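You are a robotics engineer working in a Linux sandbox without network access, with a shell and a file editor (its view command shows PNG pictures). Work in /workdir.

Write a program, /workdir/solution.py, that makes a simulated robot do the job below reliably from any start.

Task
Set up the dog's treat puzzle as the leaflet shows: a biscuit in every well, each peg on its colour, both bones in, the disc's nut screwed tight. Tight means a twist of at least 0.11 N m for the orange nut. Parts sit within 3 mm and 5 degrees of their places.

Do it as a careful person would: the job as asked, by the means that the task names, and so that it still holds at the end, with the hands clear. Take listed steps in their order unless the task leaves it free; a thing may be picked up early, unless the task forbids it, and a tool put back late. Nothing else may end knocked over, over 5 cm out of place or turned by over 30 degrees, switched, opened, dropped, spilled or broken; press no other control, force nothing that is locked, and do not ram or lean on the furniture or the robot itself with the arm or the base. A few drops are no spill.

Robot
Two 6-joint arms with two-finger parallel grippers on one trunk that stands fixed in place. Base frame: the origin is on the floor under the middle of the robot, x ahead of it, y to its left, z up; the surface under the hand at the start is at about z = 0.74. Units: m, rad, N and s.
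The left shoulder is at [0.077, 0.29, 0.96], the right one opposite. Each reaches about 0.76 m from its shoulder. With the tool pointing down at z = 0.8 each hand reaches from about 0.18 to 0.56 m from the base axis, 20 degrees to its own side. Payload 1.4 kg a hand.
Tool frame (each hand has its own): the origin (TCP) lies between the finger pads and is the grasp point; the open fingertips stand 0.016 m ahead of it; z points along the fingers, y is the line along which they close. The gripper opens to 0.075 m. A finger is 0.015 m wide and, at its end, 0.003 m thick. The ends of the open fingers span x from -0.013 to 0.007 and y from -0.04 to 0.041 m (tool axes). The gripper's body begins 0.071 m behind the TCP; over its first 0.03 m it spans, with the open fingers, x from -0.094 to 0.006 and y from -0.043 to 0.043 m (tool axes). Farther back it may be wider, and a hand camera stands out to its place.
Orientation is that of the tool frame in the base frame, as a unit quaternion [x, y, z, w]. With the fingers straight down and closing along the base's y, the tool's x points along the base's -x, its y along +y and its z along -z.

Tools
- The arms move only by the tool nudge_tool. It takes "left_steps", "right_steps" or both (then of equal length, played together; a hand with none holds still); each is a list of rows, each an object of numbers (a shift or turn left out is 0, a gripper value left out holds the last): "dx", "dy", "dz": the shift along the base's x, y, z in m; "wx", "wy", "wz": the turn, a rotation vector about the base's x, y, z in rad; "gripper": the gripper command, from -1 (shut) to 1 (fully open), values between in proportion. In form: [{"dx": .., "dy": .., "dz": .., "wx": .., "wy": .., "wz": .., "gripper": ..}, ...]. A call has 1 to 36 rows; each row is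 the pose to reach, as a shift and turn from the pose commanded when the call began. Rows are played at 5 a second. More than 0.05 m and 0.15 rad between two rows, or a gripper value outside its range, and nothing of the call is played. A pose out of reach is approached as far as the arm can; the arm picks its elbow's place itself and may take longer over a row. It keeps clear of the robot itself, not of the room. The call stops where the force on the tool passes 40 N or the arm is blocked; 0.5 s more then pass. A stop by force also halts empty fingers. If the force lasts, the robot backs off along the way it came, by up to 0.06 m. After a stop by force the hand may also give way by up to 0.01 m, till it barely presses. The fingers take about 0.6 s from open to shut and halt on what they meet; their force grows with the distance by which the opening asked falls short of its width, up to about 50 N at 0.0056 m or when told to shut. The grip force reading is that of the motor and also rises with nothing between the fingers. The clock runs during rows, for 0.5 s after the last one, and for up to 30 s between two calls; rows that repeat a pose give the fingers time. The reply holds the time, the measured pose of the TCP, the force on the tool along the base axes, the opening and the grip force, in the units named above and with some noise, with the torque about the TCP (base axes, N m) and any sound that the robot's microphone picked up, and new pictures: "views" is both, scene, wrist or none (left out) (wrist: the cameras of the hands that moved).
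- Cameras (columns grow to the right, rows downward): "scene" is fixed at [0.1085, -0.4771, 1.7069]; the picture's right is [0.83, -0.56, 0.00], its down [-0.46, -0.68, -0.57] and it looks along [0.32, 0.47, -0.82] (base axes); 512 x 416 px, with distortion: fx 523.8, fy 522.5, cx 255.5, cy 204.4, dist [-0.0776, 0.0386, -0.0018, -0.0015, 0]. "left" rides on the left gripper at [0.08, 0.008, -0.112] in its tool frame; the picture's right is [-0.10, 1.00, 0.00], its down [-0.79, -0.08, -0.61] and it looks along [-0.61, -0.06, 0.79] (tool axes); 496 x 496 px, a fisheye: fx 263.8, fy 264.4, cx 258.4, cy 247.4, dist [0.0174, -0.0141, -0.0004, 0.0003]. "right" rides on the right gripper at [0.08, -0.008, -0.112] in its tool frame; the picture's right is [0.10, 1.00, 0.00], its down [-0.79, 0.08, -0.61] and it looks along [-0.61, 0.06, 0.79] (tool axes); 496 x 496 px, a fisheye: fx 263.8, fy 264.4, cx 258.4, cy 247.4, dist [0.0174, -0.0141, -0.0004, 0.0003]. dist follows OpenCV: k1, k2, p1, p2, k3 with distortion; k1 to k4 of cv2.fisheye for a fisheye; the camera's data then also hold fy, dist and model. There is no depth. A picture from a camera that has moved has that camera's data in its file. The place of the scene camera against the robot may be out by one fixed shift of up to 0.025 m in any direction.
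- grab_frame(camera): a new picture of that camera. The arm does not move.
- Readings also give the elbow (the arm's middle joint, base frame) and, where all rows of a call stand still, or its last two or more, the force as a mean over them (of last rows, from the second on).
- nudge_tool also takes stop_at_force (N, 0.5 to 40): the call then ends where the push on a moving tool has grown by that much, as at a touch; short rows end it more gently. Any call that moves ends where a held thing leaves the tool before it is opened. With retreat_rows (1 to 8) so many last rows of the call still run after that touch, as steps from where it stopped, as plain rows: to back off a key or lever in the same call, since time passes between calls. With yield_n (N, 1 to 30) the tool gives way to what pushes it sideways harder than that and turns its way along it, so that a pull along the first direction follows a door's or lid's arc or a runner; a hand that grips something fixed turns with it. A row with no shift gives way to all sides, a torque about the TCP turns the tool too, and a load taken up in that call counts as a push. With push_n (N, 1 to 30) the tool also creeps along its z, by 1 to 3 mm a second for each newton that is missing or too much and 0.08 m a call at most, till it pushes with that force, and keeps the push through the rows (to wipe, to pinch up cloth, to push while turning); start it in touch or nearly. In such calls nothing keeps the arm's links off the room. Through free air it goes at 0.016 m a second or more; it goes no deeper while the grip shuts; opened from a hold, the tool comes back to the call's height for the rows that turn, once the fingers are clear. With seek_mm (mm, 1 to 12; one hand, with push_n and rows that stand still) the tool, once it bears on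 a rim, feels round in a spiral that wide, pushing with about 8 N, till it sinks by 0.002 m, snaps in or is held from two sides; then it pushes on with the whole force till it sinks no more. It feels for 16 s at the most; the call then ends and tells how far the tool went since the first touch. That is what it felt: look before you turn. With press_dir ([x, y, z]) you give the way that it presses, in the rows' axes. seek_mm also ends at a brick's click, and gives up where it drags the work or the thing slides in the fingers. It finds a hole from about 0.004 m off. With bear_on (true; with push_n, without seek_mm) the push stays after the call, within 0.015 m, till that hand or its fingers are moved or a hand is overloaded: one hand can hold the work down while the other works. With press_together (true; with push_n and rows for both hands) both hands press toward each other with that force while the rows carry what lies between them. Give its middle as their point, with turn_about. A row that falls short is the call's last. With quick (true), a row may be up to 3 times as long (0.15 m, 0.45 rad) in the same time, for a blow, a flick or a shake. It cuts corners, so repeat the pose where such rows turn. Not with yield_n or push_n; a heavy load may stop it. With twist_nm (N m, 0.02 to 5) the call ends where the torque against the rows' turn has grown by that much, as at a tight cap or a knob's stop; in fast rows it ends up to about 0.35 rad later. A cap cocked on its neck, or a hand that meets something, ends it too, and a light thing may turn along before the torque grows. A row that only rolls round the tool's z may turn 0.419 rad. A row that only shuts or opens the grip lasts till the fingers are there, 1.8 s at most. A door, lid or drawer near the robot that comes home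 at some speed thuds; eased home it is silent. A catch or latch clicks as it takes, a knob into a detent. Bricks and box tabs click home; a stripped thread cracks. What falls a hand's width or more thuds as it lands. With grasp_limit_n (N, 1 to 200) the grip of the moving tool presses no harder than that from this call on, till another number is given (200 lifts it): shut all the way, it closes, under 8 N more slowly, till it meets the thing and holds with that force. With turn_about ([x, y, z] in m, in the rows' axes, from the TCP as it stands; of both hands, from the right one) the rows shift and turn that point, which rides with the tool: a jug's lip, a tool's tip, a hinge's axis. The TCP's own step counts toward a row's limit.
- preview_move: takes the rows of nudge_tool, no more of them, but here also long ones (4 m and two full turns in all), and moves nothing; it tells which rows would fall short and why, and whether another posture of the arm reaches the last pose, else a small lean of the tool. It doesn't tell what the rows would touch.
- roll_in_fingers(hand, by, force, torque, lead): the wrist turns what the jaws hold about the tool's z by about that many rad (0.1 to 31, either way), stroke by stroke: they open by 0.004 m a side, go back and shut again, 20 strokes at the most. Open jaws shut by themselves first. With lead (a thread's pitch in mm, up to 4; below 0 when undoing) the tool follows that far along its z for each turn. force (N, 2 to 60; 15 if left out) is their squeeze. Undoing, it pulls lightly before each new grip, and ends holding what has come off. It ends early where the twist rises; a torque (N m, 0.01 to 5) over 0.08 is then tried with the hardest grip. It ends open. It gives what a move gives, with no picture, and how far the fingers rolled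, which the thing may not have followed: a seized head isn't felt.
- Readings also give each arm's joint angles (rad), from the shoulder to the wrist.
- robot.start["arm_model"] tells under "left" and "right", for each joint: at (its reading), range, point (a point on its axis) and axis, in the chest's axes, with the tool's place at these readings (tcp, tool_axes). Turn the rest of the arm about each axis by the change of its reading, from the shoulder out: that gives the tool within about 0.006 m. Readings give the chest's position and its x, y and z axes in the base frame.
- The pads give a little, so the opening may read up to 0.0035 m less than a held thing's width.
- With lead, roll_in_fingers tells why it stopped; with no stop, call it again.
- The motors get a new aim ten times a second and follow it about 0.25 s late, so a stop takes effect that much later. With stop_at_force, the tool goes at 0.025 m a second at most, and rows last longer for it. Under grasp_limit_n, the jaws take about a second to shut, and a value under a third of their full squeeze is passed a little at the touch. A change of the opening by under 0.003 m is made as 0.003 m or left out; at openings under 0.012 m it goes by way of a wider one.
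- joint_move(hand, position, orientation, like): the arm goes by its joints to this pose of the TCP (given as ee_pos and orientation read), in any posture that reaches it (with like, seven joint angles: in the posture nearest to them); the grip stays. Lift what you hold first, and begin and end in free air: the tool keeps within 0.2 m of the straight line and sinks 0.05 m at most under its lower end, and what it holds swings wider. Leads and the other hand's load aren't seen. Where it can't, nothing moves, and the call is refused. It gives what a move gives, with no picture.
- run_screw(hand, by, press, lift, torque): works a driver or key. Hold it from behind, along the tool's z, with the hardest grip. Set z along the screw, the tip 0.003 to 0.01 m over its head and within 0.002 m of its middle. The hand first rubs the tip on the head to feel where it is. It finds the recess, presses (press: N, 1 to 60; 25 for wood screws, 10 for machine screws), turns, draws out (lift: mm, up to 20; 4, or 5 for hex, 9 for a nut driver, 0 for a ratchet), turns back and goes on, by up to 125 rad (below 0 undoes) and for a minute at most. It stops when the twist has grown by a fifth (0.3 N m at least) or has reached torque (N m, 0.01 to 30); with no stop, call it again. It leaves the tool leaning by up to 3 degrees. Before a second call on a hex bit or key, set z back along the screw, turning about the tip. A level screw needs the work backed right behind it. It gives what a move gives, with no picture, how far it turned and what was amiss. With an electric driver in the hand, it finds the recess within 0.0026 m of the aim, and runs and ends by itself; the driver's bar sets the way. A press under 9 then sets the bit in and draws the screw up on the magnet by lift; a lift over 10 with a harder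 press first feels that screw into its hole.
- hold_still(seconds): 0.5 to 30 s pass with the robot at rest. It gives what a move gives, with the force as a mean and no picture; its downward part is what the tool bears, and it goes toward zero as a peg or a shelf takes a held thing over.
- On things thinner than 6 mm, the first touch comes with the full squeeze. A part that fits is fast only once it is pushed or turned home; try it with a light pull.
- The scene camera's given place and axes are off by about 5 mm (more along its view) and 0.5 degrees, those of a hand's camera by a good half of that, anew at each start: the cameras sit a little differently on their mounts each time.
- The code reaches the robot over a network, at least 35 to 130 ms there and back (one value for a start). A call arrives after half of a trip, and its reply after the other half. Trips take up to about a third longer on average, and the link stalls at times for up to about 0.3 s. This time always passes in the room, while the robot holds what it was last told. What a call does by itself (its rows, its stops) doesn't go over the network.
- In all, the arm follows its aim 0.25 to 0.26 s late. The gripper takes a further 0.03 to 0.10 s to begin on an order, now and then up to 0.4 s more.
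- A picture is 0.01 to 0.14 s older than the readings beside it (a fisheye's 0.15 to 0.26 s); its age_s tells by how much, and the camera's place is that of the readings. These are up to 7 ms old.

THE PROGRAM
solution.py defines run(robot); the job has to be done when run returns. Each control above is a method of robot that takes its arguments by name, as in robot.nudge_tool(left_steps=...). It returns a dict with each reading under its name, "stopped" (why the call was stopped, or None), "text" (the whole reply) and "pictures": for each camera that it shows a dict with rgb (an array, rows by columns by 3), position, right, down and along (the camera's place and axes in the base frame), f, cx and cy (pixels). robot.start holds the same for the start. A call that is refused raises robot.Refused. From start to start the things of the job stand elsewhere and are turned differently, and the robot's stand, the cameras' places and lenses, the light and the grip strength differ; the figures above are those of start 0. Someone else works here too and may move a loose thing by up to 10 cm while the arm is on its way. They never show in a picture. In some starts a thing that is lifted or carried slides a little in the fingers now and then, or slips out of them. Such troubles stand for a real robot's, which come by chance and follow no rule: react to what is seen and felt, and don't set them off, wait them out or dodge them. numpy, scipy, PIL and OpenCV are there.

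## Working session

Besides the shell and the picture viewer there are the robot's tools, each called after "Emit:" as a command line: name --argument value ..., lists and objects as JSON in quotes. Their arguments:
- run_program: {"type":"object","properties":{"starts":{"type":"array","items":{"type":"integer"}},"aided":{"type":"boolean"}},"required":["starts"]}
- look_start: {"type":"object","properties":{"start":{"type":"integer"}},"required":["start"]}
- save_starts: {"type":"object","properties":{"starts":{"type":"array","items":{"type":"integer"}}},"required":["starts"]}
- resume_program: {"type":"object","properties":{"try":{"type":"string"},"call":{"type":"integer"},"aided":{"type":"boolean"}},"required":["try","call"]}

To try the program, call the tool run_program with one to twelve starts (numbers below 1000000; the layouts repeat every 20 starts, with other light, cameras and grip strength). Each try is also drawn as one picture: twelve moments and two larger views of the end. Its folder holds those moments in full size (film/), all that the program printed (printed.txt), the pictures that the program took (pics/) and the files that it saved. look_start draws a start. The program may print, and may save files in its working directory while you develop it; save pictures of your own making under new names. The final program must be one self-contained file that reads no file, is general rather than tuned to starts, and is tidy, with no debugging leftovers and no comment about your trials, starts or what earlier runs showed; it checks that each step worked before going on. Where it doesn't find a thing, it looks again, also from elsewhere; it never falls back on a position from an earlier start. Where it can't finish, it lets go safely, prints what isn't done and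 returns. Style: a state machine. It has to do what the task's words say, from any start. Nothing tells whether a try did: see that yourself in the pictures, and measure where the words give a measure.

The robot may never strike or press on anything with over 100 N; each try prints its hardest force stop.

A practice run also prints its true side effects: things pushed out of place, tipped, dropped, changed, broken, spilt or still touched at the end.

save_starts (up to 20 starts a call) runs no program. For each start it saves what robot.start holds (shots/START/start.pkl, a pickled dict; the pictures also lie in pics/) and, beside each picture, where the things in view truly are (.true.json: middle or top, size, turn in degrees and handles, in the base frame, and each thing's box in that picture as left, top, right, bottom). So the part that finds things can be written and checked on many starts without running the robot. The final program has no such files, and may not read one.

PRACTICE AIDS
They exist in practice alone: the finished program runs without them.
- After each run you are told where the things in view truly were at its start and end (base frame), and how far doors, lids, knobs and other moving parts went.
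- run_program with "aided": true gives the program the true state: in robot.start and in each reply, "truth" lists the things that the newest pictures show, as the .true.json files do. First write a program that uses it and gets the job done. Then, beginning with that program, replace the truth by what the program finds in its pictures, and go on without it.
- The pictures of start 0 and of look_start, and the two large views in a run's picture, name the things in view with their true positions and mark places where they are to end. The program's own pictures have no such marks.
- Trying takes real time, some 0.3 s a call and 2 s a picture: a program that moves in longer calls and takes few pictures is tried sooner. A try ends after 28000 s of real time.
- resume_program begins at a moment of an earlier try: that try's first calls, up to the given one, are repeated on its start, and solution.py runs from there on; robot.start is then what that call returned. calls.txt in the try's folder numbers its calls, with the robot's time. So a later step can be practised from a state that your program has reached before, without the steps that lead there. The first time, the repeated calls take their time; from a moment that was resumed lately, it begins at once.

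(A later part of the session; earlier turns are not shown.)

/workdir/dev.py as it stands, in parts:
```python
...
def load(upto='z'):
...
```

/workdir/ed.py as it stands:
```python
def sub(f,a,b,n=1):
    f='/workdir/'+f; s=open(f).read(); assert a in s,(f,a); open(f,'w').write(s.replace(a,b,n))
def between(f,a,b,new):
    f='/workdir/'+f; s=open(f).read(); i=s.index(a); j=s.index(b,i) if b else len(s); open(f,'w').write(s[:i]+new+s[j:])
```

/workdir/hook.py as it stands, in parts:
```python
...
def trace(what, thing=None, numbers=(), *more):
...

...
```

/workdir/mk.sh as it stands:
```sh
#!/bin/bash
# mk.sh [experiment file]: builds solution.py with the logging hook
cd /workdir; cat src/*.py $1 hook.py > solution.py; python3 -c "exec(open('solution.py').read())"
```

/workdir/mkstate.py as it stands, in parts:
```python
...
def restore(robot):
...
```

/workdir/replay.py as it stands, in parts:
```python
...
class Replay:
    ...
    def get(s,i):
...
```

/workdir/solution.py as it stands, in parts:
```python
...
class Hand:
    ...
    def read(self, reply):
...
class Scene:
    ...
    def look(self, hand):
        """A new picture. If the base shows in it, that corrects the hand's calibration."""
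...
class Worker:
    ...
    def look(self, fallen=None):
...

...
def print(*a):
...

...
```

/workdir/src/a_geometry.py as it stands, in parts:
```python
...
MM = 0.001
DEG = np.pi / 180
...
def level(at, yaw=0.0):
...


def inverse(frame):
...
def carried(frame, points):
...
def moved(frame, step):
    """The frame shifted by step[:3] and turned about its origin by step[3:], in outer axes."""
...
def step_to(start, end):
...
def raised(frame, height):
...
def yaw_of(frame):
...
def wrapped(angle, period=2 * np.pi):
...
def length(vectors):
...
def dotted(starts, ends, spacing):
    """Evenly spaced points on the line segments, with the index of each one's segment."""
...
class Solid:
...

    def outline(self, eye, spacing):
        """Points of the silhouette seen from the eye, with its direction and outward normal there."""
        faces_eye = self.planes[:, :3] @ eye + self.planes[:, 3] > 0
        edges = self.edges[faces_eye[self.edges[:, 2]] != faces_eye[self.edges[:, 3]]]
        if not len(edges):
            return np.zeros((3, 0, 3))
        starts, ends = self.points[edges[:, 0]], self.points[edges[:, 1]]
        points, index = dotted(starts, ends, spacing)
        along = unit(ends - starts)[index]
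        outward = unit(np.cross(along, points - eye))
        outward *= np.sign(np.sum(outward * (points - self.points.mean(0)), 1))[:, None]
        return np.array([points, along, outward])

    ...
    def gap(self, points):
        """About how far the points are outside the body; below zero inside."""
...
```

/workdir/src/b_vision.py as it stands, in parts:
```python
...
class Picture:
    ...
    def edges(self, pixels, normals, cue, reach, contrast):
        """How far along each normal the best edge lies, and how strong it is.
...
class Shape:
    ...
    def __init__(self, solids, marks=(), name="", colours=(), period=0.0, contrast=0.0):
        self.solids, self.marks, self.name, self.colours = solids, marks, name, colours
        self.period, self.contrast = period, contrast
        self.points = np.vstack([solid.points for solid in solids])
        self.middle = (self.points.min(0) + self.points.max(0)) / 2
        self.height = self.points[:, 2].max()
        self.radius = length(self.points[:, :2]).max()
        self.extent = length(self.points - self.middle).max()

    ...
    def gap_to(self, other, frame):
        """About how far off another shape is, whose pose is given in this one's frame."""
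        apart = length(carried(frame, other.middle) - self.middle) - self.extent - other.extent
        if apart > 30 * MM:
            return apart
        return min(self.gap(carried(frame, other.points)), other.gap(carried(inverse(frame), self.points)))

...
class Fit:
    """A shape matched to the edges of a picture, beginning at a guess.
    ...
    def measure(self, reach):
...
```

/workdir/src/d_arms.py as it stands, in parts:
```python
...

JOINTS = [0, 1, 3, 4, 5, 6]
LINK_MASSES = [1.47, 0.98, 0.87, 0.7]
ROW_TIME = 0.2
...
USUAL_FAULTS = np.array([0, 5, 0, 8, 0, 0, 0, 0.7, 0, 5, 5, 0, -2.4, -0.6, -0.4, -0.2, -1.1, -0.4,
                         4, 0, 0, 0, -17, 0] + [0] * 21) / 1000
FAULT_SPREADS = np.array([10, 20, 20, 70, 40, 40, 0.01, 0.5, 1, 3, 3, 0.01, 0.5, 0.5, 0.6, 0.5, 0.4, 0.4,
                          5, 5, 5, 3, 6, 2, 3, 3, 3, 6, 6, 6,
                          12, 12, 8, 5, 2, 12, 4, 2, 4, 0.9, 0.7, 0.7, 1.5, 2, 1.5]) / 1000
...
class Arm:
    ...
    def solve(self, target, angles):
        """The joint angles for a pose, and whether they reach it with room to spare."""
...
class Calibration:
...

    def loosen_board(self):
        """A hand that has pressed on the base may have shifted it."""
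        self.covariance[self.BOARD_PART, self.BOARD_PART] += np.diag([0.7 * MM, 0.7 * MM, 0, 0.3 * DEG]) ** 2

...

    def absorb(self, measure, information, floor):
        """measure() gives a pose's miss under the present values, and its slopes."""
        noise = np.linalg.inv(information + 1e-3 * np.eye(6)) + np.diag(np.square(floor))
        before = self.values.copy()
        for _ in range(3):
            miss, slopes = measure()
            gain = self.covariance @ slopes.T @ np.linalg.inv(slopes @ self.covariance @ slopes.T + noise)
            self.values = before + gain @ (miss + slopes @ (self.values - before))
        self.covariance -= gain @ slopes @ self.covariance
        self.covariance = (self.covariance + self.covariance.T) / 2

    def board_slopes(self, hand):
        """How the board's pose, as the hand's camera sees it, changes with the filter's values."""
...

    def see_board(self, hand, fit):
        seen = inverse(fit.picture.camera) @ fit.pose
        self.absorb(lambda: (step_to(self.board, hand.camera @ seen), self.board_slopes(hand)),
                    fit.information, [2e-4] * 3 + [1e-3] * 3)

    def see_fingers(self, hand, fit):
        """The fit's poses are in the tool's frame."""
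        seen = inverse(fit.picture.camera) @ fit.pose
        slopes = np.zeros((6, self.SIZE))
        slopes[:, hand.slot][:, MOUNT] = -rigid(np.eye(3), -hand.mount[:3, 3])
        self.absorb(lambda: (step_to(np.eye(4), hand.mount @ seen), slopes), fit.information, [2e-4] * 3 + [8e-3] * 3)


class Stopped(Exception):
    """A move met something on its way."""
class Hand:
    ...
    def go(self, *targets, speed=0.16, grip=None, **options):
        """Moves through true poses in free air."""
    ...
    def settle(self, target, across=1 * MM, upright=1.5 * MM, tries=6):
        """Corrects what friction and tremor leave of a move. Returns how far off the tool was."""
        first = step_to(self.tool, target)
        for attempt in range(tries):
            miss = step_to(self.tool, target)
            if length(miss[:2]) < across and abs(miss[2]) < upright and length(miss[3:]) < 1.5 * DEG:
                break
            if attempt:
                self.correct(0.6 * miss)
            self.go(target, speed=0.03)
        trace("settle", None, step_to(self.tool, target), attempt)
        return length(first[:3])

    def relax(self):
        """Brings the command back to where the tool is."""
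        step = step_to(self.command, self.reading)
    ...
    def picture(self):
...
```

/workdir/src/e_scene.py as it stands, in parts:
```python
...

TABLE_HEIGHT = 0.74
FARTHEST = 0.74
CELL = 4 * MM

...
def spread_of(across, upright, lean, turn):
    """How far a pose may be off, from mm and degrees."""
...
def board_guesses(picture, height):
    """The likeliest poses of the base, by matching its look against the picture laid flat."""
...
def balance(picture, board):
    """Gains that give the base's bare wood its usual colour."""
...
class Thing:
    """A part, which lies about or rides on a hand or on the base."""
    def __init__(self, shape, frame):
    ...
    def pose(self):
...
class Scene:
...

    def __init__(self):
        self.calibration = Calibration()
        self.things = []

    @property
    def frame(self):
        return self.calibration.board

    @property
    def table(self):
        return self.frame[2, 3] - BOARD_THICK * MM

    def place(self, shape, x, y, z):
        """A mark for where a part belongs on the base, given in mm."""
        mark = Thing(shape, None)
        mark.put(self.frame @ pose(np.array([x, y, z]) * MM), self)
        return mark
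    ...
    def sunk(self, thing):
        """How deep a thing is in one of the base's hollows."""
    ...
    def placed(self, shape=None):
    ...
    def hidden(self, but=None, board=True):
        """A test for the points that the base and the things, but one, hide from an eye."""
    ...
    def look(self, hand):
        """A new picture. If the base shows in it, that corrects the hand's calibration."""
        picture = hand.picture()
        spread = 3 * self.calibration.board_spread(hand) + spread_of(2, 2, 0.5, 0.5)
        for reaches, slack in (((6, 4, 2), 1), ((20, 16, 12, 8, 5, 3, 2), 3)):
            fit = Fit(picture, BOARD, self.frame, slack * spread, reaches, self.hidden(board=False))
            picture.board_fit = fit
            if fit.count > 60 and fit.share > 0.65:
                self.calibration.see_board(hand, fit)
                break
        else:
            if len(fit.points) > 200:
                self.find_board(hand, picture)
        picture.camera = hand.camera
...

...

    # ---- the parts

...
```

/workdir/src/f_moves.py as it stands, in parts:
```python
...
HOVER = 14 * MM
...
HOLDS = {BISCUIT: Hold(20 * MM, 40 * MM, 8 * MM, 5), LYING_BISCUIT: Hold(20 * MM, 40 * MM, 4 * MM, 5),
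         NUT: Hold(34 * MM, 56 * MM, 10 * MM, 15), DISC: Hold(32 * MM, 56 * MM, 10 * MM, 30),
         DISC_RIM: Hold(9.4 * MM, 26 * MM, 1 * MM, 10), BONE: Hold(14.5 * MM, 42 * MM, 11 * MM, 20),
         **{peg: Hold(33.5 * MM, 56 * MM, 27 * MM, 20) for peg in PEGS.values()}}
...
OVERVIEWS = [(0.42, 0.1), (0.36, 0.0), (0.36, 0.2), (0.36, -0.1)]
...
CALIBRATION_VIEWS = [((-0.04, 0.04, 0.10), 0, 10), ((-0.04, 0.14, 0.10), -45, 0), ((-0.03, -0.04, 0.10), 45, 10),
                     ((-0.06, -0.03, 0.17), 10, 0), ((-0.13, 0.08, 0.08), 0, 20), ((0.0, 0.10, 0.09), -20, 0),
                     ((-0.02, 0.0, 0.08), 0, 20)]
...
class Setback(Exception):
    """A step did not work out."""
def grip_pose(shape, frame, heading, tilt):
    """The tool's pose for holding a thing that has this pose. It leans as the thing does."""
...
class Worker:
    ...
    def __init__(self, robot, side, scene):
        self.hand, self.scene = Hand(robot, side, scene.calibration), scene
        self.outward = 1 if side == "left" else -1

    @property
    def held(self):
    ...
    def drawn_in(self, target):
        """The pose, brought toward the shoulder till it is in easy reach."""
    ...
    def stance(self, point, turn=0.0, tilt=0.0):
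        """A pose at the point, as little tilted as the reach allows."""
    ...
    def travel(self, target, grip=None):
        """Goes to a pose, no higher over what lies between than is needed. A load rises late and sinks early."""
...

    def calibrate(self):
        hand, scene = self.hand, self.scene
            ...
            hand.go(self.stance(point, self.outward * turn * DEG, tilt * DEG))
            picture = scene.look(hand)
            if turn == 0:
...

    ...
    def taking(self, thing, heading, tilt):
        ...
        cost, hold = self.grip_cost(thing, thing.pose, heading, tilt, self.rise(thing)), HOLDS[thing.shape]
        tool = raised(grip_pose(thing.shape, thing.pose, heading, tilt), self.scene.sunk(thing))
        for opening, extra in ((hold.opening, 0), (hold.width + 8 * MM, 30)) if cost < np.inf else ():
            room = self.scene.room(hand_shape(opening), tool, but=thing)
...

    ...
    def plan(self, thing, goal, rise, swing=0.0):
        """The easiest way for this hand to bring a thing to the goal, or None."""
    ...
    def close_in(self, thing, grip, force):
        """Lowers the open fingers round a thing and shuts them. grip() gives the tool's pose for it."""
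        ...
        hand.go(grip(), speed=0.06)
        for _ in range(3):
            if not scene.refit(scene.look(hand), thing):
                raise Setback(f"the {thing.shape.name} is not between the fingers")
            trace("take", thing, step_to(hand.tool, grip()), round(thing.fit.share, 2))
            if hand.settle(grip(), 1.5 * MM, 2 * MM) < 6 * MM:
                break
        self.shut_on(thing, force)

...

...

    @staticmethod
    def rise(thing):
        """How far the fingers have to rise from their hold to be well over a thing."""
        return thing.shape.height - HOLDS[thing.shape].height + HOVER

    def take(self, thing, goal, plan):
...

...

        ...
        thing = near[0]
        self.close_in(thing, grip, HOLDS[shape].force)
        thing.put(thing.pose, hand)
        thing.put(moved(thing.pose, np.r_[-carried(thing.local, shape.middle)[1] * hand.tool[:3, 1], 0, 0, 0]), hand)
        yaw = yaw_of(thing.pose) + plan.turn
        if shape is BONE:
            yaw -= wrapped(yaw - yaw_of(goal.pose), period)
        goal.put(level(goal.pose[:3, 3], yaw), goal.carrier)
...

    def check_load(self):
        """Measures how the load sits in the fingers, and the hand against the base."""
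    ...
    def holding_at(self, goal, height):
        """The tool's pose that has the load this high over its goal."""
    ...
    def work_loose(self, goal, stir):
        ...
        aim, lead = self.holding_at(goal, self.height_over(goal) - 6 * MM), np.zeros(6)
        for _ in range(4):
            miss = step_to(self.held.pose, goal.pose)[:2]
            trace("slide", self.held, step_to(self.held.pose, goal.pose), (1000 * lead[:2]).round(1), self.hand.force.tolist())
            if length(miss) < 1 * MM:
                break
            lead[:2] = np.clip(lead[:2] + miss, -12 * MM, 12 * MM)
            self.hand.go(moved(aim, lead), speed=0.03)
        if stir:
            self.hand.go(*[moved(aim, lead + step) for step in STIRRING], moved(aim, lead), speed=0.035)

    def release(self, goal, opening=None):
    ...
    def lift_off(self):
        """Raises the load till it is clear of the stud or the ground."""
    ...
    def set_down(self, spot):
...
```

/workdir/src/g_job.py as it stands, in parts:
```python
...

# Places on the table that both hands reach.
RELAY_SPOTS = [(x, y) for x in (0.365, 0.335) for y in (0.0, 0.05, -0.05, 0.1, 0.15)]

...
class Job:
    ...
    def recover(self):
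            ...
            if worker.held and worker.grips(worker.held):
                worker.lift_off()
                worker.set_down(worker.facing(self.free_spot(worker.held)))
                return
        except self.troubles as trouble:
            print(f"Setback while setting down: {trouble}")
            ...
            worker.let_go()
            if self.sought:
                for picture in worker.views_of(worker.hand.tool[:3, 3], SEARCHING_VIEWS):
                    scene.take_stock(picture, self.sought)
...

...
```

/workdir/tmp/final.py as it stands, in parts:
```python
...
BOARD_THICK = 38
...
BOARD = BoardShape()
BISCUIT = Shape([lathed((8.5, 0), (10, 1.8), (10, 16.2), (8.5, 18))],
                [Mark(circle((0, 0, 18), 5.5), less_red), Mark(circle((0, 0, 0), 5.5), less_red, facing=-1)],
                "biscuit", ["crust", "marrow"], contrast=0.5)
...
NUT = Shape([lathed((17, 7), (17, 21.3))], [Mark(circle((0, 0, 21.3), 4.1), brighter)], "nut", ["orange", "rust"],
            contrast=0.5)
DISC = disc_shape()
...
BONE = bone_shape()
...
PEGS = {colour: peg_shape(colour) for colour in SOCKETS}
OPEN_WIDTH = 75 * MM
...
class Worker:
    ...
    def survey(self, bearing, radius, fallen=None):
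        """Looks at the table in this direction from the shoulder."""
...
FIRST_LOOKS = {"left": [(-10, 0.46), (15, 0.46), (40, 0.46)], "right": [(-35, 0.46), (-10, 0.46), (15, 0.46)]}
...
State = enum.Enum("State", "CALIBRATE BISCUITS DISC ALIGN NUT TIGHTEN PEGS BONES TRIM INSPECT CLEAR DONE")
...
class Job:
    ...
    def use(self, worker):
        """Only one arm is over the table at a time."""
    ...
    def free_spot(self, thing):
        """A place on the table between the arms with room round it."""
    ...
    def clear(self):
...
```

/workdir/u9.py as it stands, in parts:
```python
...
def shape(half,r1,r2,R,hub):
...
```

```bash
cd /workdir && cat > v4.py <<'EOF'
# v4.py source run step: how looks cope with a base that is not where it is believed to be
import sys,os,pickle,collections,glob,time
from replay import *
import numpy as np
src,run,step=sys.argv[1],sys.argv[2],int(sys.argv[3])
text=''.join(open(f).read() for f in sorted(glob.glob(src+'/*.py')))
g={'__name__':'s'}; exec(compile(text,'solution.py','exec'),g); g['trace']=lambda *a:None
R=Replay(run); rows=pickle.load(open(f'/workdir/tmp/looks_{run}.pkl','rb')); rng=np.random.default_rng(1)
job=g['Job'](R); sc=job.scene; hands=[w.hand for w in job.workers]
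shapes={s.name:s for s in (g['BISCUIT'],g['NUT'],g['DISC'],g['BONE'],*g['PEGS'].values())}
def setup(r,shift):
    sc.calibration.values,sc.calibration.covariance=r['values'].copy(),r['cov'].copy(); sc.lost=False
    sc.calibration.values[-4:]+=shift
    for h,s in zip(hands,r['hands']): vars(h).update(s)
    sc.things=[]
    for n,local,c in r['things']:
        t=g['Thing'](shapes[n],local); t.carrier=None if c is None else sc if c=='board' else hands[c]; sc.things.append(t)
    h=hands[r['side']=='right']
    h.picture=lambda: g['Picture'](R.get(r['call'])['pictures'][h.side],h.camera,h.gains,[(h.mount,s) for s in (*g['finger_solids'](h.width),g['HAND_BODY'])])
    return h
tally=collections.Counter()
for r in [r for r in rows if r['call']>70][::step]:
    h=setup(r,np.zeros(4)); p=sc.look(h); tool,board=h.tool,sc.frame; f=p.board_fit
    held=[n for n,_,c in r['things'] if c in(0,1)]; on=sum(c=='board' for _,_,c in r['things'])
    line=f"{r['call']} {r['side'][0]} {'/'.join(r['by'][:2]):24} {str(held):14} on{on} n={len(f.points)} {f.count} {f.share:.2f} {'LOST' if sc.lost else ''} |"
    for d in (rng.uniform(0.01,0.035),rng.uniform(0.035,0.1)):
        a=rng.uniform(0,2*np.pi); shift=np.array([d*np.cos(a),d*np.sin(a),0,rng.uniform(-1,1)*d*1.5])
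        if len(f.points)<60: continue
        h=setup(r,shift); sc.look(h)
        eb=np.linalg.norm(g['step_to'](board,sc.frame)[:3])*1000; et=np.linalg.norm(g['step_to'](tool,h.tool)[:3])*1000
        kind='corrupt' if et>3 else 'ok' if eb<4 else 'lost' if sc.lost else 'stale' if abs(eb-d*1000)<3 else 'wrong'
        tally[kind]+=1; line+=f' {d*1000:.0f}:{kind}({eb:.0f},{et:.0f})'
    print(line,flush=True)
print(tally)
EOF
export OMP_NUM_THREADS=1 OPENBLAS_NUM_THREADS=1; time ( python3 v4.py bak/src_032 033_start39 3 > tmp/o1.txt & python3 v4.py bak/src_032 031_start25 4 > tmp/o2.txt; wait ); cat tmp/o1.txt; tail -1 tmp/o2.txt
```

```text
71 l take/pick                []             on0 n=26 25 0.96  |
84 l check_load/bring         ['biscuit']    on0 n=640 575 0.90  | 31:ok(1,1) 62:ok(1,1)
98 l views_of/biscuits        []             on0 n=662 639 0.97  | 18:ok(2,2) 86:ok(2,2)
112 r check_load/take          ['biscuit']    on0 n=76 68 0.89  | 15:corrupt(13,6) 52:stale(52,0)
128 l views_of/biscuits        []             on0 n=506 487 0.96  | 34:ok(1,1) 82:ok(1,1)
140 r check_load/take          ['biscuit']    on0 n=215 196 0.91  | 23:corrupt(27,21) 43:stale(43,0)
153 l take/pick                []             on0 n=118 116 0.98  | 11:corrupt(7,7) 69:stale(70,1)
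165 l check_load/bring         ['biscuit']    on0 n=722 680 0.94  | 25:ok(1,1) 52:ok(1,1)
179 r take/pick                []             on0 n=154 130 0.84  | 14:corrupt(13,5) 88:stale(88,0)
193 r check_load/set_down      ['biscuit']    on0 n=121 115 0.95  | 15:corrupt(14,14) 40:stale(40,1)
207 l close_in/take            []             on0 n=58 58 1.00  |
219 l check_load/bring         ['biscuit']    on0 n=1024 932 0.91  | 15:corrupt(15,12) 77:ok(0,0)
233 r take/pick                []             on0 n=130 118 0.91  | 32:corrupt(30,17) 62:stale(63,0)
247 r check_load/bring         ['biscuit']    on0 n=757 729 0.96  | 31:ok(1,1) 93:ok(1,1)
260 r take/pick                []             on0 n=83 72 0.87  | 31:stale(31,0) 39:stale(39,0)
274 r check_load/bring         ['biscuit']    on0 n=884 820 0.93  | 27:ok(1,1) 47:ok(1,1)
288 r views_of/biscuits        []             on0 n=829 809 0.98  | 13:corrupt(12,11) 76:ok(1,1)
301 r check_load/take          ['biscuit']    on0 n=41 36 0.88  |
314 r views_of/biscuits        []             on0 n=800 740 0.93  | 35:ok(1,1) 51:ok(1,1)
324 r check_load/take          ['biscuit']    on0 n=0 0 0.00  |
337 r views_of/biscuits        []             on0 n=653 617 0.94  | 25:ok(1,1) 90:ok(1,1)
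350 r check_load/take          ['biscuit']    on0 n=78 67 0.86  | 13:corrupt(13,5) 48:stale(48,0)
363 r views_of/biscuits        []             on0 n=567 542 0.96  | 34:ok(0,0) 85:ok(0,0)
380 l check_load/take          ['disc']       on0 n=47 46 0.98  |
391 l check_load/bring         ['disc']       on0 n=651 629 0.97  | 23:ok(0,0) 86:ok(0,0)
405 l views_of/disc_error      []             on1 n=654 633 0.97  | 34:ok(1,1) 61:ok(1,1)
421 l views_of/disc_error      []             on1 n=671 646 0.96  | 15:corrupt(13,11) 61:ok(0,0)
435 l views_of/disc_error      []             on1 n=660 637 0.97  | 26:ok(1,1) 80:ok(1,1)
449 l views_of/disc_error      []             on1 n=674 642 0.95  | 15:corrupt(14,12) 99:ok(1,1)
464 l views_of/disc_error      []             on1 n=677 643 0.95  | 20:ok(0,0) 68:ok(0,0)
479 r check_load/take          ['nut']        on1 n=0 0 0.00  |
492 l take/pick                []             on1 n=73 68 0.93  | 35:corrupt(34,13) 52:stale(52,0)
505 l check_load/bring         ['nut']        on1 n=774 762 0.98  | 19:ok(1,1) 84:ok(1,1)
522 l grip_on_stud/tighten     []             on2 n=750 738 0.98  | 13:corrupt(11,10) 49:ok(1,1)
569 l regrip/tighten           []             on2 n=790 782 0.99  | 32:ok(1,1) 83:ok(1,1)
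624 l regrip/tighten           []             on2 n=794 787 0.99  | 12:corrupt(11,10) 98:ok(1,1)
654 l close_in/take            []             on2 n=203 199 0.98  | 11:corrupt(9,7) 47:stale(47,1)
665 l check_load/bring         ['blue peg']   on2 n=446 427 0.96  | 14:corrupt(13,10) 68:ok(1,1)
678 l views_of/confirm         []             on3 n=428 412 0.96  | 11:corrupt(9,8) 46:stale(47,1)
692 l check_load/take          ['yellow peg'] on3 n=92 88 0.96  | 34:stale(34,0) 87:stale(87,0)
702 l check_load/sink          ['yellow peg'] on3 n=479 454 0.95  | 13:ok(3,2) 58:ok(1,1)
714 l close_in/take            []             on4 n=152 148 0.97  | 17:corrupt(16,9) 41:stale(41,0)
726 l check_load/bring         ['red peg']    on4 n=342 315 0.92  | 21:ok(1,0) 80:stale(80,0)
737 l check_load/sink          ['red peg']    on4 n=308 282 0.92  | 15:stale(16,0) 62:stale(62,0)
752 r close_in/take            []             on5 n=147 137 0.93  | 31:corrupt(28,11) 39:stale(39,0)
763 r check_load/bring         ['bone']       on5 n=253 243 0.96  | 13:stale(13,1) 60:stale(60,1)
776 r views_of/confirm         []             on6 n=276 266 0.96  | 33:stale(33,0) 75:stale(75,0)
794 r check_load/take          ['bone']       on6 n=28 27 0.96  |
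804 r check_load/sink          ['bone']       on6 n=202 183 0.91  | 27:stale(27,0) 80:stale(80,0)
821 r views_of/confirm         []             on7 n=280 262 0.94  | 26:stale(26,1) 97:stale(97,1)
830 r views_of/confirm         []             on7 n=294 271 0.92  | 17:stale(17,1) 71:stale(71,1)
840 l views_of/confirm         []             on7 n=261 246 0.94  | 34:stale(34,0) 65:stale(65,0)
Counter({'ok': 40, 'stale': 31, 'corrupt': 19})
Counter({'stale': 41, 'ok': 31, 'corrupt': 12})
real	1m58.837s
user	3m49.668s
sys	0m0.523s
```

```bash
cd /workdir && python3 - <<'EOF'
from ed import *
# edges count in the clearance test
sub('src/a_geometry.py','''    def outline(self, eye, spacing):
        """Points of the silhouette''','''    def skin(self, spacing):
        """The corners, and points along the edges that are much longer than the spacing."""
        starts, ends = self.points[self.edges[:, :2].T]
        long = length(ends - starts) > 5 * spacing
        return np.vstack([self.points, dotted(starts[long], ends[long], spacing)[0]]) if long.any() else self.points

    def outline(self, eye, spacing):
        """Points of the silhouette''')
sub('src/b_vision.py','''        self.middle = (self.points.min(0)''','''        self.skin = np.vstack([solid.skin(4.5 * MM) for solid in solids])
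        self.middle = (self.points.min(0)''')
sub('src/b_vision.py','min(self.gap(carried(frame, other.points)), other.gap(carried(inverse(frame), self.points)))','min(self.gap(carried(frame, other.skin)), other.gap(carried(inverse(frame), self.skin)))')

# the filter
between('src/d_arms.py','''    def __init__(self):
        self.values = np.r_[USUAL_FAULTS''','    def loosen_board','''    def __init__(self):
        self.values = np.r_[USUAL_FAULTS, USUAL_FAULTS, 0, 0, TABLE_HEIGHT + BOARD_THICK * MM, 0]
        self.covariance = np.diag(np.r_[FAULT_SPREADS, FAULT_SPREADS, 0, 0, 4 * MM, 0] ** 2)

    @property
    def board(self):
        return level(self.values[self.BOARD_PART][:3], self.values[self.BOARD_PART][3])

    def slide_board(self, frame):
        self.values[self.BOARD_PART][[0, 1, 3]] = *frame[:2, 3], yaw_of(frame)

    def restart_board(self, frame):
        self.slide_board(frame)
        self.covariance[self.BOARD_PART, self.BOARD_PART] += np.diag([0.1, 0.1, 0, 0.5]) ** 2

''')
sub('src/d_arms.py','''        """measure() gives a pose's miss under the present values, and its slopes."""
        noise = np.linalg.inv(information + 1e-3 * np.eye(6)) + np.diag(np.square(floor))
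''','''        """measure() gives a pose's miss under the present values, and its slopes."""
''')
sub('src/d_arms.py','    def absorb(self, measure, information, floor):','''    @staticmethod
    def noise(fit, least_turn=1e-3):
        return np.linalg.inv(fit.information + 1e-3 * np.eye(6)) + np.diag([0.2 * MM] * 3 + [least_turn] * 3) ** 2

    def absorb(self, measure, noise):''')
sub('src/d_arms.py','''    def see_board(self, hand, fit):
        seen = inverse(fit.picture.camera) @ fit.pose
        self.absorb(lambda: (step_to(self.board, hand.camera @ seen), self.board_slopes(hand)),
                    fit.information, [2e-4] * 3 + [1e-3] * 3)
''','''    def expects(self, hand, fit):
        """Whether the arm's faults can explain this sight of the base. If they can't, the base has moved."""
        miss, slopes = step_to(self.board, fit.pose), self.board_slopes(hand)
        return miss @ np.linalg.solve(slopes @ self.covariance @ slopes.T + self.noise(fit), miss) < 10 ** 2

    def see_board(self, hand, fit):
        seen = inverse(fit.picture.camera) @ fit.pose
        self.absorb(lambda: (step_to(self.board, hand.camera @ seen), self.board_slopes(hand)), self.noise(fit))
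''')
sub('src/d_arms.py','slopes), fit.information, [2e-4] * 3 + [8e-3] * 3)','slopes), self.noise(fit, least_turn=8e-3))')
sub('src/e_scene.py','TABLE_HEIGHT = 0.74\n','')
sub('src/d_arms.py','JOINTS = [0, 1, 3, 4, 5, 6]\n','TABLE_HEIGHT = 0.74\nJOINTS = [0, 1, 3, 4, 5, 6]\n')
sub('src/d_arms.py','''        first = step_to(self.tool, target)
''','''        first, lag = step_to(self.tool, target), self.lag
''')
sub('src/d_arms.py','''        trace("settle", None, step_to(self.tool, target), attempt)
''','''        trace("settle", None, step_to(self.tool, target), attempt)
        if length(step_to(self.tool, target)[:3]) > 9 * MM:
            self.lag = lag
            raise Stopped("the hand does not get to its aim")
''')

# the scene
sub('src/e_scene.py','''        self.things = []

''','''        self.things = []
        self.base_lost = True

''')
between('src/e_scene.py','''            if fit.count > 60 and fit.share > 0.65:''','    # ---- the parts','''            if fit.count > 60 and fit.share > 0.65 and self.calibration.expects(hand, fit):
                self.calibration.see_board(hand, fit)
                self.base_lost = False
                break
        else:
            if len(fit.points) > 100:
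                self.find_board(hand, picture, fit.pose)
        picture.camera = hand.camera
        return picture

    def find_board(self, hand, picture, *hints):
        """Looks for the base anywhere in the picture, with the parts that are on it."""
        calibration, believed, fits = self.calibration, self.frame, []
        for guess in (*hints, *board_guesses(picture, believed[2, 3])):
            calibration.slide_board(guess)
            fits.append(Fit(picture, BOARD, self.frame, spread_of(20, 20, 5, 5), (20, 14, 10, 6, 3, 2),
                            self.hidden(board=False)))
        fit = max(fits, key=lambda fit: fit.count * fit.share)
        self.base_lost = fit.count < 120 or fit.share < 0.75
        trace('board', None, fit.pose[:3, 3], round(fit.share, 2), fit.count, self.base_lost)
        if self.base_lost:
            calibration.slide_board(believed)
        else:
            calibration.restart_board(fit.pose)
            calibration.see_board(hand, fit)
            hand.gains = hand.gains * balance(picture, fit.pose)

''')

# the hand's skills
sub('src/f_moves.py','''        self.outward = 1 if side == "left" else -1
''','''        self.outward = 1 if side == "left" else -1
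        self.failed_grips = []
''')
between('src/f_moves.py','    def calibrate(self):','            picture = scene.look(hand)','''    def find_base(self):
        """Rises, and looks over the table till the base is seen."""
        hand, scene = self.hand, self.scene
        for x, y in OVERVIEWS:
            overview = self.stance((x, y, 0.95))
            hand.go(self.drawn_in(raised(hand.tool, max(overview[2, 3] - hand.tool[2, 3], 0))), overview)
            scene.find_board(hand, hand.picture())
            if not scene.base_lost:
                return
        raise Setback("the base was not found")

    def calibrate(self):
        hand, scene = self.hand, self.scene
        self.find_base()
        for (dx, dy, dz), turn, tilt in CALIBRATION_VIEWS:
            point = scene.frame[:3, 3] + [dx, self.outward * dy - 0.02, dz]
            hand.go(self.stance(point, self.outward * turn * DEG, tilt * DEG), grip=OPEN_WIDTH)
''')
sub('src/f_moves.py','''        tool = raised(grip_pose(thing.shape, thing.pose, heading, tilt), self.scene.sunk(thing))
''','''        cost += 50 * sum(length(place - thing.middle) < 20 * MM and abs(wrapped(way - heading)) < 25 * DEG
                         for place, way in self.failed_grips)
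        tool = raised(grip_pose(thing.shape, thing.pose, heading, tilt), self.scene.sunk(thing))
''')
sub('src/f_moves.py','''        self.close_in(thing, grip, HOLDS[shape].force)
''','''        try:
            self.close_in(thing, grip, HOLDS[shape].force)
        except (Setback, Stopped):
            self.failed_grips.append((thing.middle, plan.heading))
            raise
''')
sub('src/f_moves.py','''        for _ in range(3):
            self.travel(self.holding_at(goal, rim + HOVER))
            self.check_load()
            if length(step_to(goal.pose, self.held.pose)[:2]) < 20 * MM:
                break
''','''        for _ in range(4):
            if self.scene.base_lost:
                self.find_base()
            self.travel(self.holding_at(goal, rim + HOVER))
            self.check_load()
            if not self.scene.base_lost and length(step_to(goal.pose, self.held.pose)[:2]) < 20 * MM:
                break
        else:
            raise Setback(f"the {self.held.shape.name} does not get over its place")
''')

# the job
sub('src/g_job.py','''# Places on the table that both hands reach.
RELAY_SPOTS = [(x, y) for x in (0.365, 0.335) for y in (0.0, 0.05, -0.05, 0.1, 0.15)]''','''# Places on the table that both hands reach, the handiest first.
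RELAY_SPOTS = [(x, y) for x in (0.365, 0.335, 0.305, 0.275) for y in (0.0, 0.05, -0.05, 0.1, 0.15)] + [(0.275, -0.2)]''')
sub('src/g_job.py','''                worker.lift_off()
                worker.set_down(''','''                worker.lift_off()
                if scene.base_lost:
                    worker.find_base()
                worker.set_down(''')
sub('src/g_job.py','''            if self.sought:
''','''            if scene.base_lost:
                worker.find_base()
            elif self.sought:
''')
EOF
./mk.sh; export OMP_NUM_THREADS=1 OPENBLAS_NUM_THREADS=1; sed -i 's/sc\.lost/sc.base_lost/g' v4.py; time ( python3 v4.py src 033_start39 3 > tmp/o1.txt & python3 v4.py src 031_start25 4 > tmp/o2.txt; wait ); cat tmp/o1.txt; grep -e corrupt -e wrong -e LOST tmp/o2.txt; tail -1 tmp/o2.txt
```

```text
71 l take/pick                []             on0 n=26 25 0.96  |
84 l check_load/bring         ['biscuit']    on0 n=640 575 0.90  | 31:ok(1,1) 62:ok(1,1)
98 l views_of/biscuits        []             on0 n=662 639 0.97  | 18:ok(2,2) 86:ok(2,2)
112 r check_load/take          ['biscuit']    on0 n=76 68 0.89  | 15:stale(15,0) 52:stale(52,0)
128 l views_of/biscuits        []             on0 n=506 487 0.96  | 34:ok(1,0) 82:ok(1,0)
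140 r check_load/take          ['biscuit']    on0 n=215 196 0.91  | 23:ok(1,0) 43:ok(1,0)
153 l take/pick                []             on0 n=118 116 0.98  | 11:corrupt(7,7) 69:lost(70,1)
165 l check_load/bring         ['biscuit']    on0 n=722 680 0.94  | 25:ok(0,0) 52:ok(0,0)
179 r take/pick                []             on0 n=154 130 0.84  | 14:corrupt(13,5) 88:ok(1,0)
193 r check_load/set_down      ['biscuit']    on0 n=121 115 0.95  | 15:lost(15,1) 40:lost(40,1)
207 l close_in/take            []             on0 n=58 58 1.00  |
219 l check_load/bring         ['biscuit']    on0 n=1024 932 0.91  | 15:ok(0,0) 77:ok(0,0)
233 r take/pick                []             on0 n=130 118 0.91  | 32:lost(32,0) 62:lost(63,0)
247 r check_load/bring         ['biscuit']    on0 n=757 729 0.96  | 31:ok(1,0) 93:ok(1,0)
260 r take/pick                []             on0 n=83 72 0.87  | 31:stale(31,0) 39:stale(39,0)
274 r check_load/bring         ['biscuit']    on0 n=884 820 0.93  | 27:ok(0,0) 47:ok(0,0)
288 r views_of/biscuits        []             on0 n=829 809 0.98  | 13:ok(0,0) 76:ok(0,0)
301 r check_load/take          ['biscuit']    on0 n=41 36 0.88  |
314 r views_of/biscuits        []             on0 n=800 740 0.93  | 35:ok(0,0) 51:ok(0,0)
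324 r check_load/take          ['biscuit']    on0 n=0 0 0.00  |
337 r views_of/biscuits        []             on0 n=653 617 0.94  | 25:ok(0,0) 90:ok(0,0)
350 r check_load/take          ['biscuit']    on0 n=78 67 0.86  | 13:stale(13,0) 48:stale(48,0)
363 r views_of/biscuits        []             on0 n=567 542 0.96  | 34:ok(0,0) 85:ok(0,0)
380 l check_load/take          ['disc']       on0 n=47 46 0.98  |
391 l check_load/bring         ['disc']       on0 n=651 629 0.97  | 23:ok(0,0) 86:ok(0,0)
405 l views_of/disc_error      []             on1 n=654 633 0.97  | 34:ok(1,1) 61:ok(1,1)
421 l views_of/disc_error      []             on1 n=671 646 0.96  | 15:ok(0,0) 61:ok(0,0)
435 l views_of/disc_error      []             on1 n=660 637 0.97  | 26:ok(0,0) 80:ok(0,0)
449 l views_of/disc_error      []             on1 n=674 642 0.95  | 15:ok(1,1) 99:ok(1,1)
464 l views_of/disc_error      []             on1 n=677 643 0.95  | 20:ok(0,0) 68:ok(0,0)
479 r check_load/take          ['nut']        on1 n=0 0 0.00  |
492 l take/pick                []             on1 n=73 68 0.93  | 35:stale(35,0) 52:lost(52,0)
505 l check_load/bring         ['nut']        on1 n=774 762 0.98  | 19:ok(1,1) 84:ok(1,1)
522 l grip_on_stud/tighten     []             on2 n=750 738 0.98  | 13:ok(0,0) 49:ok(0,0)
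569 l regrip/tighten           []             on2 n=790 782 0.99  | 32:ok(1,0) 83:ok(1,0)
624 l regrip/tighten           []             on2 n=794 787 0.99  | 12:ok(0,0) 98:ok(0,0)
654 l close_in/take            []             on2 n=203 199 0.98  | 11:ok(1,0) 47:ok(1,0)
665 l check_load/bring         ['blue peg']   on2 n=446 427 0.96  | 14:ok(1,1) 68:ok(1,1)
678 l views_of/confirm         []             on3 n=428 412 0.96  | 11:ok(0,0) 46:ok(0,0)
692 l check_load/take          ['yellow peg'] on3 n=92 88 0.96  | 34:stale(34,0) 87:lost(87,0)
702 l check_load/sink          ['yellow peg'] on3 n=479 454 0.95  | 13:ok(0,0) 58:ok(0,0)
714 l close_in/take            []             on4 n=152 148 0.97  | 17:ok(1,0) 41:lost(41,0)
726 l check_load/bring         ['red peg']    on4 n=342 315 0.92  | 21:lost(21,0) 80:lost(80,0)
737 l check_load/sink          ['red peg']    on4 n=308 282 0.92  | 15:lost(16,0) 62:lost(62,0)
752 r close_in/take            []             on5 n=147 137 0.93  | 31:ok(1,0) 39:lost(39,0)
763 r check_load/bring         ['bone']       on5 n=253 243 0.96  | 13:lost(13,1) 60:lost(60,1)
776 r views_of/confirm         []             on6 n=276 266 0.96  | 33:lost(33,0) 75:lost(75,0)
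794 r check_load/take          ['bone']       on6 n=28 27 0.96  |
804 r check_load/sink          ['bone']       on6 n=202 183 0.91  | 27:lost(27,0) 80:lost(80,0)
821 r views_of/confirm         []             on7 n=280 262 0.94  | 26:lost(26,1) 97:lost(97,1)
830 r views_of/confirm         []             on7 n=294 271 0.92  | 17:lost(17,1) 71:lost(71,1)
840 l views_of/confirm         []             on7 n=261 246 0.94  | 34:lost(34,0) 65:lost(65,0)
Counter({'ok': 55, 'lost': 25, 'stale': 8, 'corrupt': 2})
805 r check_load/take          ['bone']       on5 n=141 129 0.91  | 11:corrupt(10,3) 47:stale(47,1)
Counter({'ok': 53, 'lost': 24, 'stale': 6, 'corrupt': 1})
Counter({'ok': 53, 'lost': 24, 'stale': 6, 'corrupt': 1})
real	2m46.132s
user	5m28.686s
sys	0m0.797s
```

```bash
cd /workdir && python3 - <<'EOF'
from ed import *
sub('src/e_scene.py','for guess in (*hints, *board_guesses(picture, believed[2, 3])):','for guess in (believed, *hints, *board_guesses(picture, believed[2, 3])):')
EOF
cat > v5.py <<'EOF'
# v5.py run: template guesses on a loaded base
import sys
sys.argv=[sys.argv[0],'src',sys.argv[1],'1']
exec(open('v4.py').read().split('tally=')[0])
for r in [r for r in rows if sum(c=='board' for _,_,c in r['things'])>=4 and 'views_of' in r['by']]:
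    h=setup(r,np.zeros(4)); p=sc.look(h); board=sc.frame
    out=[]
    for q in g['board_guesses'](p,board[2,3],*([sc.placed()] if 'parts' in g['board_guesses'].__code__.co_varnames else [])):
        d=g['step_to'](board,q); out.append(f'({np.linalg.norm(d[:2])*1000:.0f},{d[5]/g["DEG"]:.0f})')
    print(r['call'],r['by'][:2],sum(c=='board' for _,_,c in r['things']),round(h.tool[2,3]-board[2,3],3),len(p.board_fit.points),*out)
EOF
export OMP_NUM_THREADS=1 OPENBLAS_NUM_THREADS=1; python3 v5.py 033_start39 & python3 v5.py 031_start25 > tmp/o2.txt; wait; cat tmp/o2.txt
```

```text
708 ['views_of', 'confirm'] 4 0.075 535 (1,0) (5,-4) (4,4) (383,-180) (85,-124)
743 ['views_of', 'confirm'] 5 0.074 447 (502,20) (501,24) (5,0) (522,108) (7,-4)
776 ['views_of', 'confirm'] 6 0.079 276 (106,-172) (106,-168) (105,-176) (152,8) (184,-84)
821 ['views_of', 'confirm'] 7 0.081 280 (5,0) (41,96) (44,92) (54,-92) (54,-96)
824 ['views_of', 'disc_error'] 7 0.134 315 (93,96) (1,0) (97,-16) (94,100) (93,92)
827 ['views_of', 'confirm'] 7 0.08 241 (108,-172) (106,-168) (152,8) (152,12) (125,-36)
830 ['views_of', 'confirm'] 7 0.075 294 (5,0) (41,96) (44,92) (53,-96) (53,-92)
834 ['views_of', 'confirm'] 7 0.08 214 (171,104) (171,108) (176,100) (148,12) (171,-160)
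837 ['views_of', 'confirm'] 7 0.071 332 (3,0) (8,4) (1,-4) (530,-76) (109,144)
840 ['views_of', 'confirm'] 7 0.076 261 (520,108) (501,24) (502,20) (520,112) (500,28)
751 ['views_of', 'confirm'] 4 0.074 512 (5,0) (5,-4) (233,-160) (170,-172) (231,28)
787 ['views_of', 'confirm'] 5 0.075 449 (520,108) (4,0) (501,24) (519,-76) (501,20)
929 ['views_of', 'confirm'] 5 0.08 385 (110,-168) (106,-172) (110,-164) (117,-8) (1,0)
932 ['views_of', 'confirm'] 5 0.078 456 (1,0) (1,-4) (156,12) (1,4) (156,8)
935 ['views_of', 'confirm'] 5 0.08 350 (158,-176) (104,-168) (102,-164) (158,-172) (162,-180)
938 ['views_of', 'confirm'] 5 0.094 376 (110,-168) (1,0) (120,-8) (113,-164) (109,-172)
978 ['views_of', 'confirm'] 6 0.077 244 (107,-168) (155,8) (106,-172) (109,-164) (151,12)
1027 ['views_of', 'confirm'] 7 0.074 298 (5,0) (9,-4) (18,-8) (1,4) (216,-172)
1030 ['views_of', 'disc_error'] 7 0.131 322 (3,0) (8,-4) (156,160) (17,-8) (96,-12)
1033 ['views_of', 'confirm'] 7 0.079 229 (108,-168) (152,8) (108,-164) (152,12) (168,172)
1036 ['views_of', 'confirm'] 7 0.073 319 (5,0) (9,-4) (1,4) (18,-8) (51,-92)
1040 ['views_of', 'confirm'] 7 0.08 221 (152,12) (95,-168) (131,-160) (171,-156) (121,-8)
1043 ['views_of', 'confirm'] 7 0.074 265 (1,0) (1,-4) (7,4) (124,-16) (124,-12)
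1046 ['views_of', 'confirm'] 7 0.075 265 (520,108) (519,-76) (520,112) (502,24) (519,-72)
```

```bash
cd /workdir && cat > v6.py <<'EOF'
# v6.py run: false alarms
import sys
sys.argv=[sys.argv[0],'src',sys.argv[1],'1']
exec(open('v4.py').read().split('tally=')[0])
calls=[]; old=sc.find_board
sc.find_board=lambda *a:(calls.append(1),old(*a))
n=0
for r in rows:
    if 'look' not in r['by'] and r['by'][0]=='calibrate' and r['cov'][-1,-1]>0.1: continue
    h=setup(r,np.zeros(4)); calls.clear(); p=sc.look(h); n+=1
    if calls: print(r['call'],r['by'][:3],len(p.board_fit.points),p.board_fit.count,round(p.board_fit.share,2),'LOST' if sc.base_lost else 'refound')
print(n,'looks')
EOF
cat > v7.py <<'EOF'
import sys
sys.argv=[sys.argv[0],sys.argv[1],'033_start39','1']
exec(open('v4.py').read().split('tally=')[0])
globals().update({k:g[k] for k in ('level','Thing','BISCUIT','NUT','DISC','BONE','PEGS','DEG','MM','HOVER')})
r=[r for r in rows if r['call']>90][0]
for bx,by in ((0.53,0.085),(0.46,0.066),(0.43,0.085),(0.46,0.015)):
    setup(r,np.zeros(4)); sc.calibration.values[-4:-2]=bx,by
    print((bx,by),[(s.name,job.free_spot(Thing(s,np.eye(4))).pose[:2,3].round(3).tolist()) for s in (BISCUIT,NUT,DISC,BONE,PEGS['red'])])
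setup(r,np.zeros(4)); sc.calibration.values[-4:-2]=0.46,0.066
for x in (0.341,0.33,0.32,0.305):
    b=Thing(BISCUIT,level((x,-0.053,sc.table))); sc.things.append(b); goal=sc.place(BISCUIT,68,110,-29)
    t=time.time(); P=[w.plan(b,goal.pose,0.043) for w in job.workers]
    print(x,[p and (round(p.cost),round(p.heading/DEG),round(p.tilt/DEG),p.opening) for p in P],round(time.time()-t,1)); sc.things.pop()
EOF
export OMP_NUM_THREADS=1 OPENBLAS_NUM_THREADS=1; python3 v6.py 033_start39 & python3 v6.py 031_start25 > tmp/o2.txt; wait; cat tmp/o2.txt; python3 v7.py bak/src_032; python3 v7.py src
```

```text
175 looks
221 looks
(0.53, 0.085) [('biscuit', [0.365, 0.0]), ('nut', [0.365, 0.0]), ('disc', [0.335, 0.15]), ('bone', [0.335, 0.0]), ('red peg', [0.335, 0.0])]
(0.46, 0.066) [('biscuit', [0.335, 0.15]), ('nut', [0.335, 0.15]), ('disc', [0.335, 0.0]), ('bone', [0.365, 0.0]), ('red peg', [0.335, 0.15])]
(0.43, 0.085) [('biscuit', [0.365, 0.0]), ('nut', [0.365, 0.0]), ('disc', [0.365, 0.0]), ('bone', [0.365, 0.0]), ('red peg', [0.365, 0.0])]
(0.46, 0.015) [('biscuit', [0.335, 0.15]), ('nut', [0.335, 0.15]), ('disc', [0.335, 0.0]), ('bone', [0.365, 0.0]), ('red peg', [0.335, 0.15])]
0.341 [None, None] 1.6
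0.33 [(18, -13, 16, 0.04), None] 0.8
0.32 [(16, -54, 14, 0.04), None] 0.6
0.305 [(11, -75, 10, 0.04), None] 0.5
(0.53, 0.085) [('biscuit', [0.365, 0.0]), ('nut', [0.365, 0.0]), ('disc', [0.305, 0.0]), ('bone', [0.335, 0.0]), ('red peg', [0.335, 0.0])]
(0.46, 0.066) [('biscuit', [0.305, 0.1]), ('nut', [0.275, 0.0]), ('disc', [0.275, -0.2]), ('bone', [0.275, 0.0]), ('red peg', [0.275, 0.0])]
(0.43, 0.085) [('biscuit', [0.275, 0.1]), ('nut', [0.275, -0.2]), ('disc', [0.275, -0.2]), ('bone', [0.275, -0.2]), ('red peg', [0.275, -0.2])]
(0.46, 0.015) [('biscuit', [0.305, 0.05]), ('nut', [0.275, 0.0]), ('disc', [0.275, -0.2]), ('bone', [0.275, 0.0]), ('red peg', [0.275, 0.0])]
0.341 [None, None] 1.7
0.33 [(37, 7, 34, 0.04), None] 1.7
0.32 [(21, 6, 18, 0.04), None] 1.0
0.305 [(11, -75, 10, 0.04), None] 0.5
```

```bash
cd /workdir && python3 mkstate.py 033_start39 27 && cat tmp/state_033_start39_27.py > x8.py && cat >> x8.py <<'EOF'

def run(robot):
    job = restore(robot)
    job.scene.base_lost = False
    def rest():
        for worker in job.workers:
            if worker is not job.workers[0]:
                job.use(worker).calibrate()
            for bearing, distance in FIRST_LOOKS[worker.hand.side]:
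                worker.survey(bearing, distance)
        return State.BISCUITS
    job.steps[State.CALIBRATE] = rest
    job.run()
EOF
./mk.sh x8.py
```

```text
END end
```

Emit:
resume_program --try "032_start39" --call 27

```text
start 39: the program ran to its end; ended at 1318 s after 773 calls; force stops 0; side effects: none; picture: runs/034_start39/film.png
truly, at the start (base frame, m): treat puzzle base middle [0.53, 0.085, 0.779], turned -90.0 degrees; dog biscuit middle [0.44, -0.187, 0.757], turned -168.0 degrees; dog biscuit middle [0.452, -0.242, 0.757], turned -128.0 degrees; dog biscuit middle [0.464, -0.297, 0.757], turned -88.0 degrees; dog biscuit middle [0.493, -0.179, 0.757], turned -48.0 degrees; dog biscuit middle [0.504, -0.234, 0.757], turned -8.0 degrees; dog biscuit middle [0.516, -0.289, 0.757], turned 32.0 degrees; dog biscuit middle [0.545, -0.171, 0.757], turned 72.0 degrees; dog biscuit middle [0.557, -0.226, 0.757], turned 112.0 degrees; dog biscuit middle [0.569, -0.281, 0.757], turned 152.0 degrees; red peg middle [0.462, 0.368, 0.769], turned -168.0 degrees; yellow peg middle [0.449, 0.433, 0.769], turned -168.0 degrees; blue peg middle [0.476, 0.303, 0.769], turned -168.0 degrees; bone lid middle [0.635, -0.142, 0.76], turned -78.0 degrees; bone lid middle [0.651, -0.215, 0.76], turned -78.0 degrees; green disc middle [0.609, 0.399, 0.761], turned -138.0 degrees
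truly, at the end (base frame, m): treat puzzle base middle [0.46, 0.066, 0.779], turned -89.0 degrees; red peg middle [0.39, 0.176, 0.792], turned 162.0 degrees; yellow peg middle [0.458, 0.176, 0.792], turned 156.0 degrees; blue peg middle [0.527, 0.178, 0.792], turned 177.0 degrees; bone lid middle [0.515, -0.043, 0.783], turned -89.0 degrees; bone lid middle [0.409, -0.044, 0.783], turned -89.0 degrees; green disc middle [0.46, 0.067, 0.79], turned -90.0 degrees; orange nut middle [0.46, 0.066, 0.814], turned -97.0 degrees; grey peg board middle [0.565, 0.39, 0.744], turned -78.0 degrees; grey biscuit board middle [0.565, -0.22, 0.744], turned -78.0 degrees
None state  [] CALIBRATE
```

```bash
cd /workdir && grep -e plan -e board -e Setback -e held runs/034_start39/trace.txt | cut -c1-140; grep -c sink runs/034_start39/trace.txt
```

```text
4 board  [464.6, 66.9, 780.2] 0.98 567 False
14 board  [460.7, 65.1, 776.1] 0.98 577 False
44 plan biscuit [445.8, -185.7, 746.5] right [17.0, 26.0, 40.0, 38.0]
75 plan biscuit [496.6, -179.2, 752.0] right [15.0, 36.0, 40.0, 34.0]
100 plan biscuit [455.7, -241.8, 751.6] right [8.0, 10.0, 40.0, 42.0]
122 plan biscuit [308.5, -0.6, 742.1] left [-50.0, 10.0, 40.0, 36.0]
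150 plan biscuit [552.9, -170.7, 750.0] right [15.0, 18.0, 40.0, 32.0]
182 plan biscuit [561.6, -226.6, 751.8] right [8.0, 28.0, 40.0, 34.0]
215 plan biscuit [509.7, -234.0, 750.9] right [8.0, 10.0, 40.0, 33.0]
243 plan biscuit [572.8, -280.9, 751.9] right [2.0, 18.0, 40.0, 36.0]
277 plan biscuit [469.6, -297.5, 749.6] right [0.0, 10.0, 40.0, 35.0]
302 plan biscuit [522.0, -288.8, 751.2] right [1.0, 14.0, 40.0, 28.0]
329 plan disc [615.7, 399.9, 754.4] left [10.0, 18.0, 56.0, -40.0]
403 plan nut [671.4, -273.4, 749.1] right [22.0, 32.0, 56.0, 70.0]
571 held nut [] 0.35 0.26
574 plan blue peg [480.8, 304.2, 752.3] left [1.0, 10.0, 56.0, -15.0]
606 plan yellow peg [454.5, 433.4, 750.4] left [19.0, 10.0, 56.0, -36.0]
634 plan red peg [469.5, 368.8, 749.7] left [10.0, 10.0, 56.0, -30.0]
661 plan bone [642.1, -138.3, 750.9] right [12.0, 30.0, 42.0, -11.0]
716 plan bone [661.7, -217.2, 748.4] right [13.0, 28.0, 42.0, -12.0]
11
```

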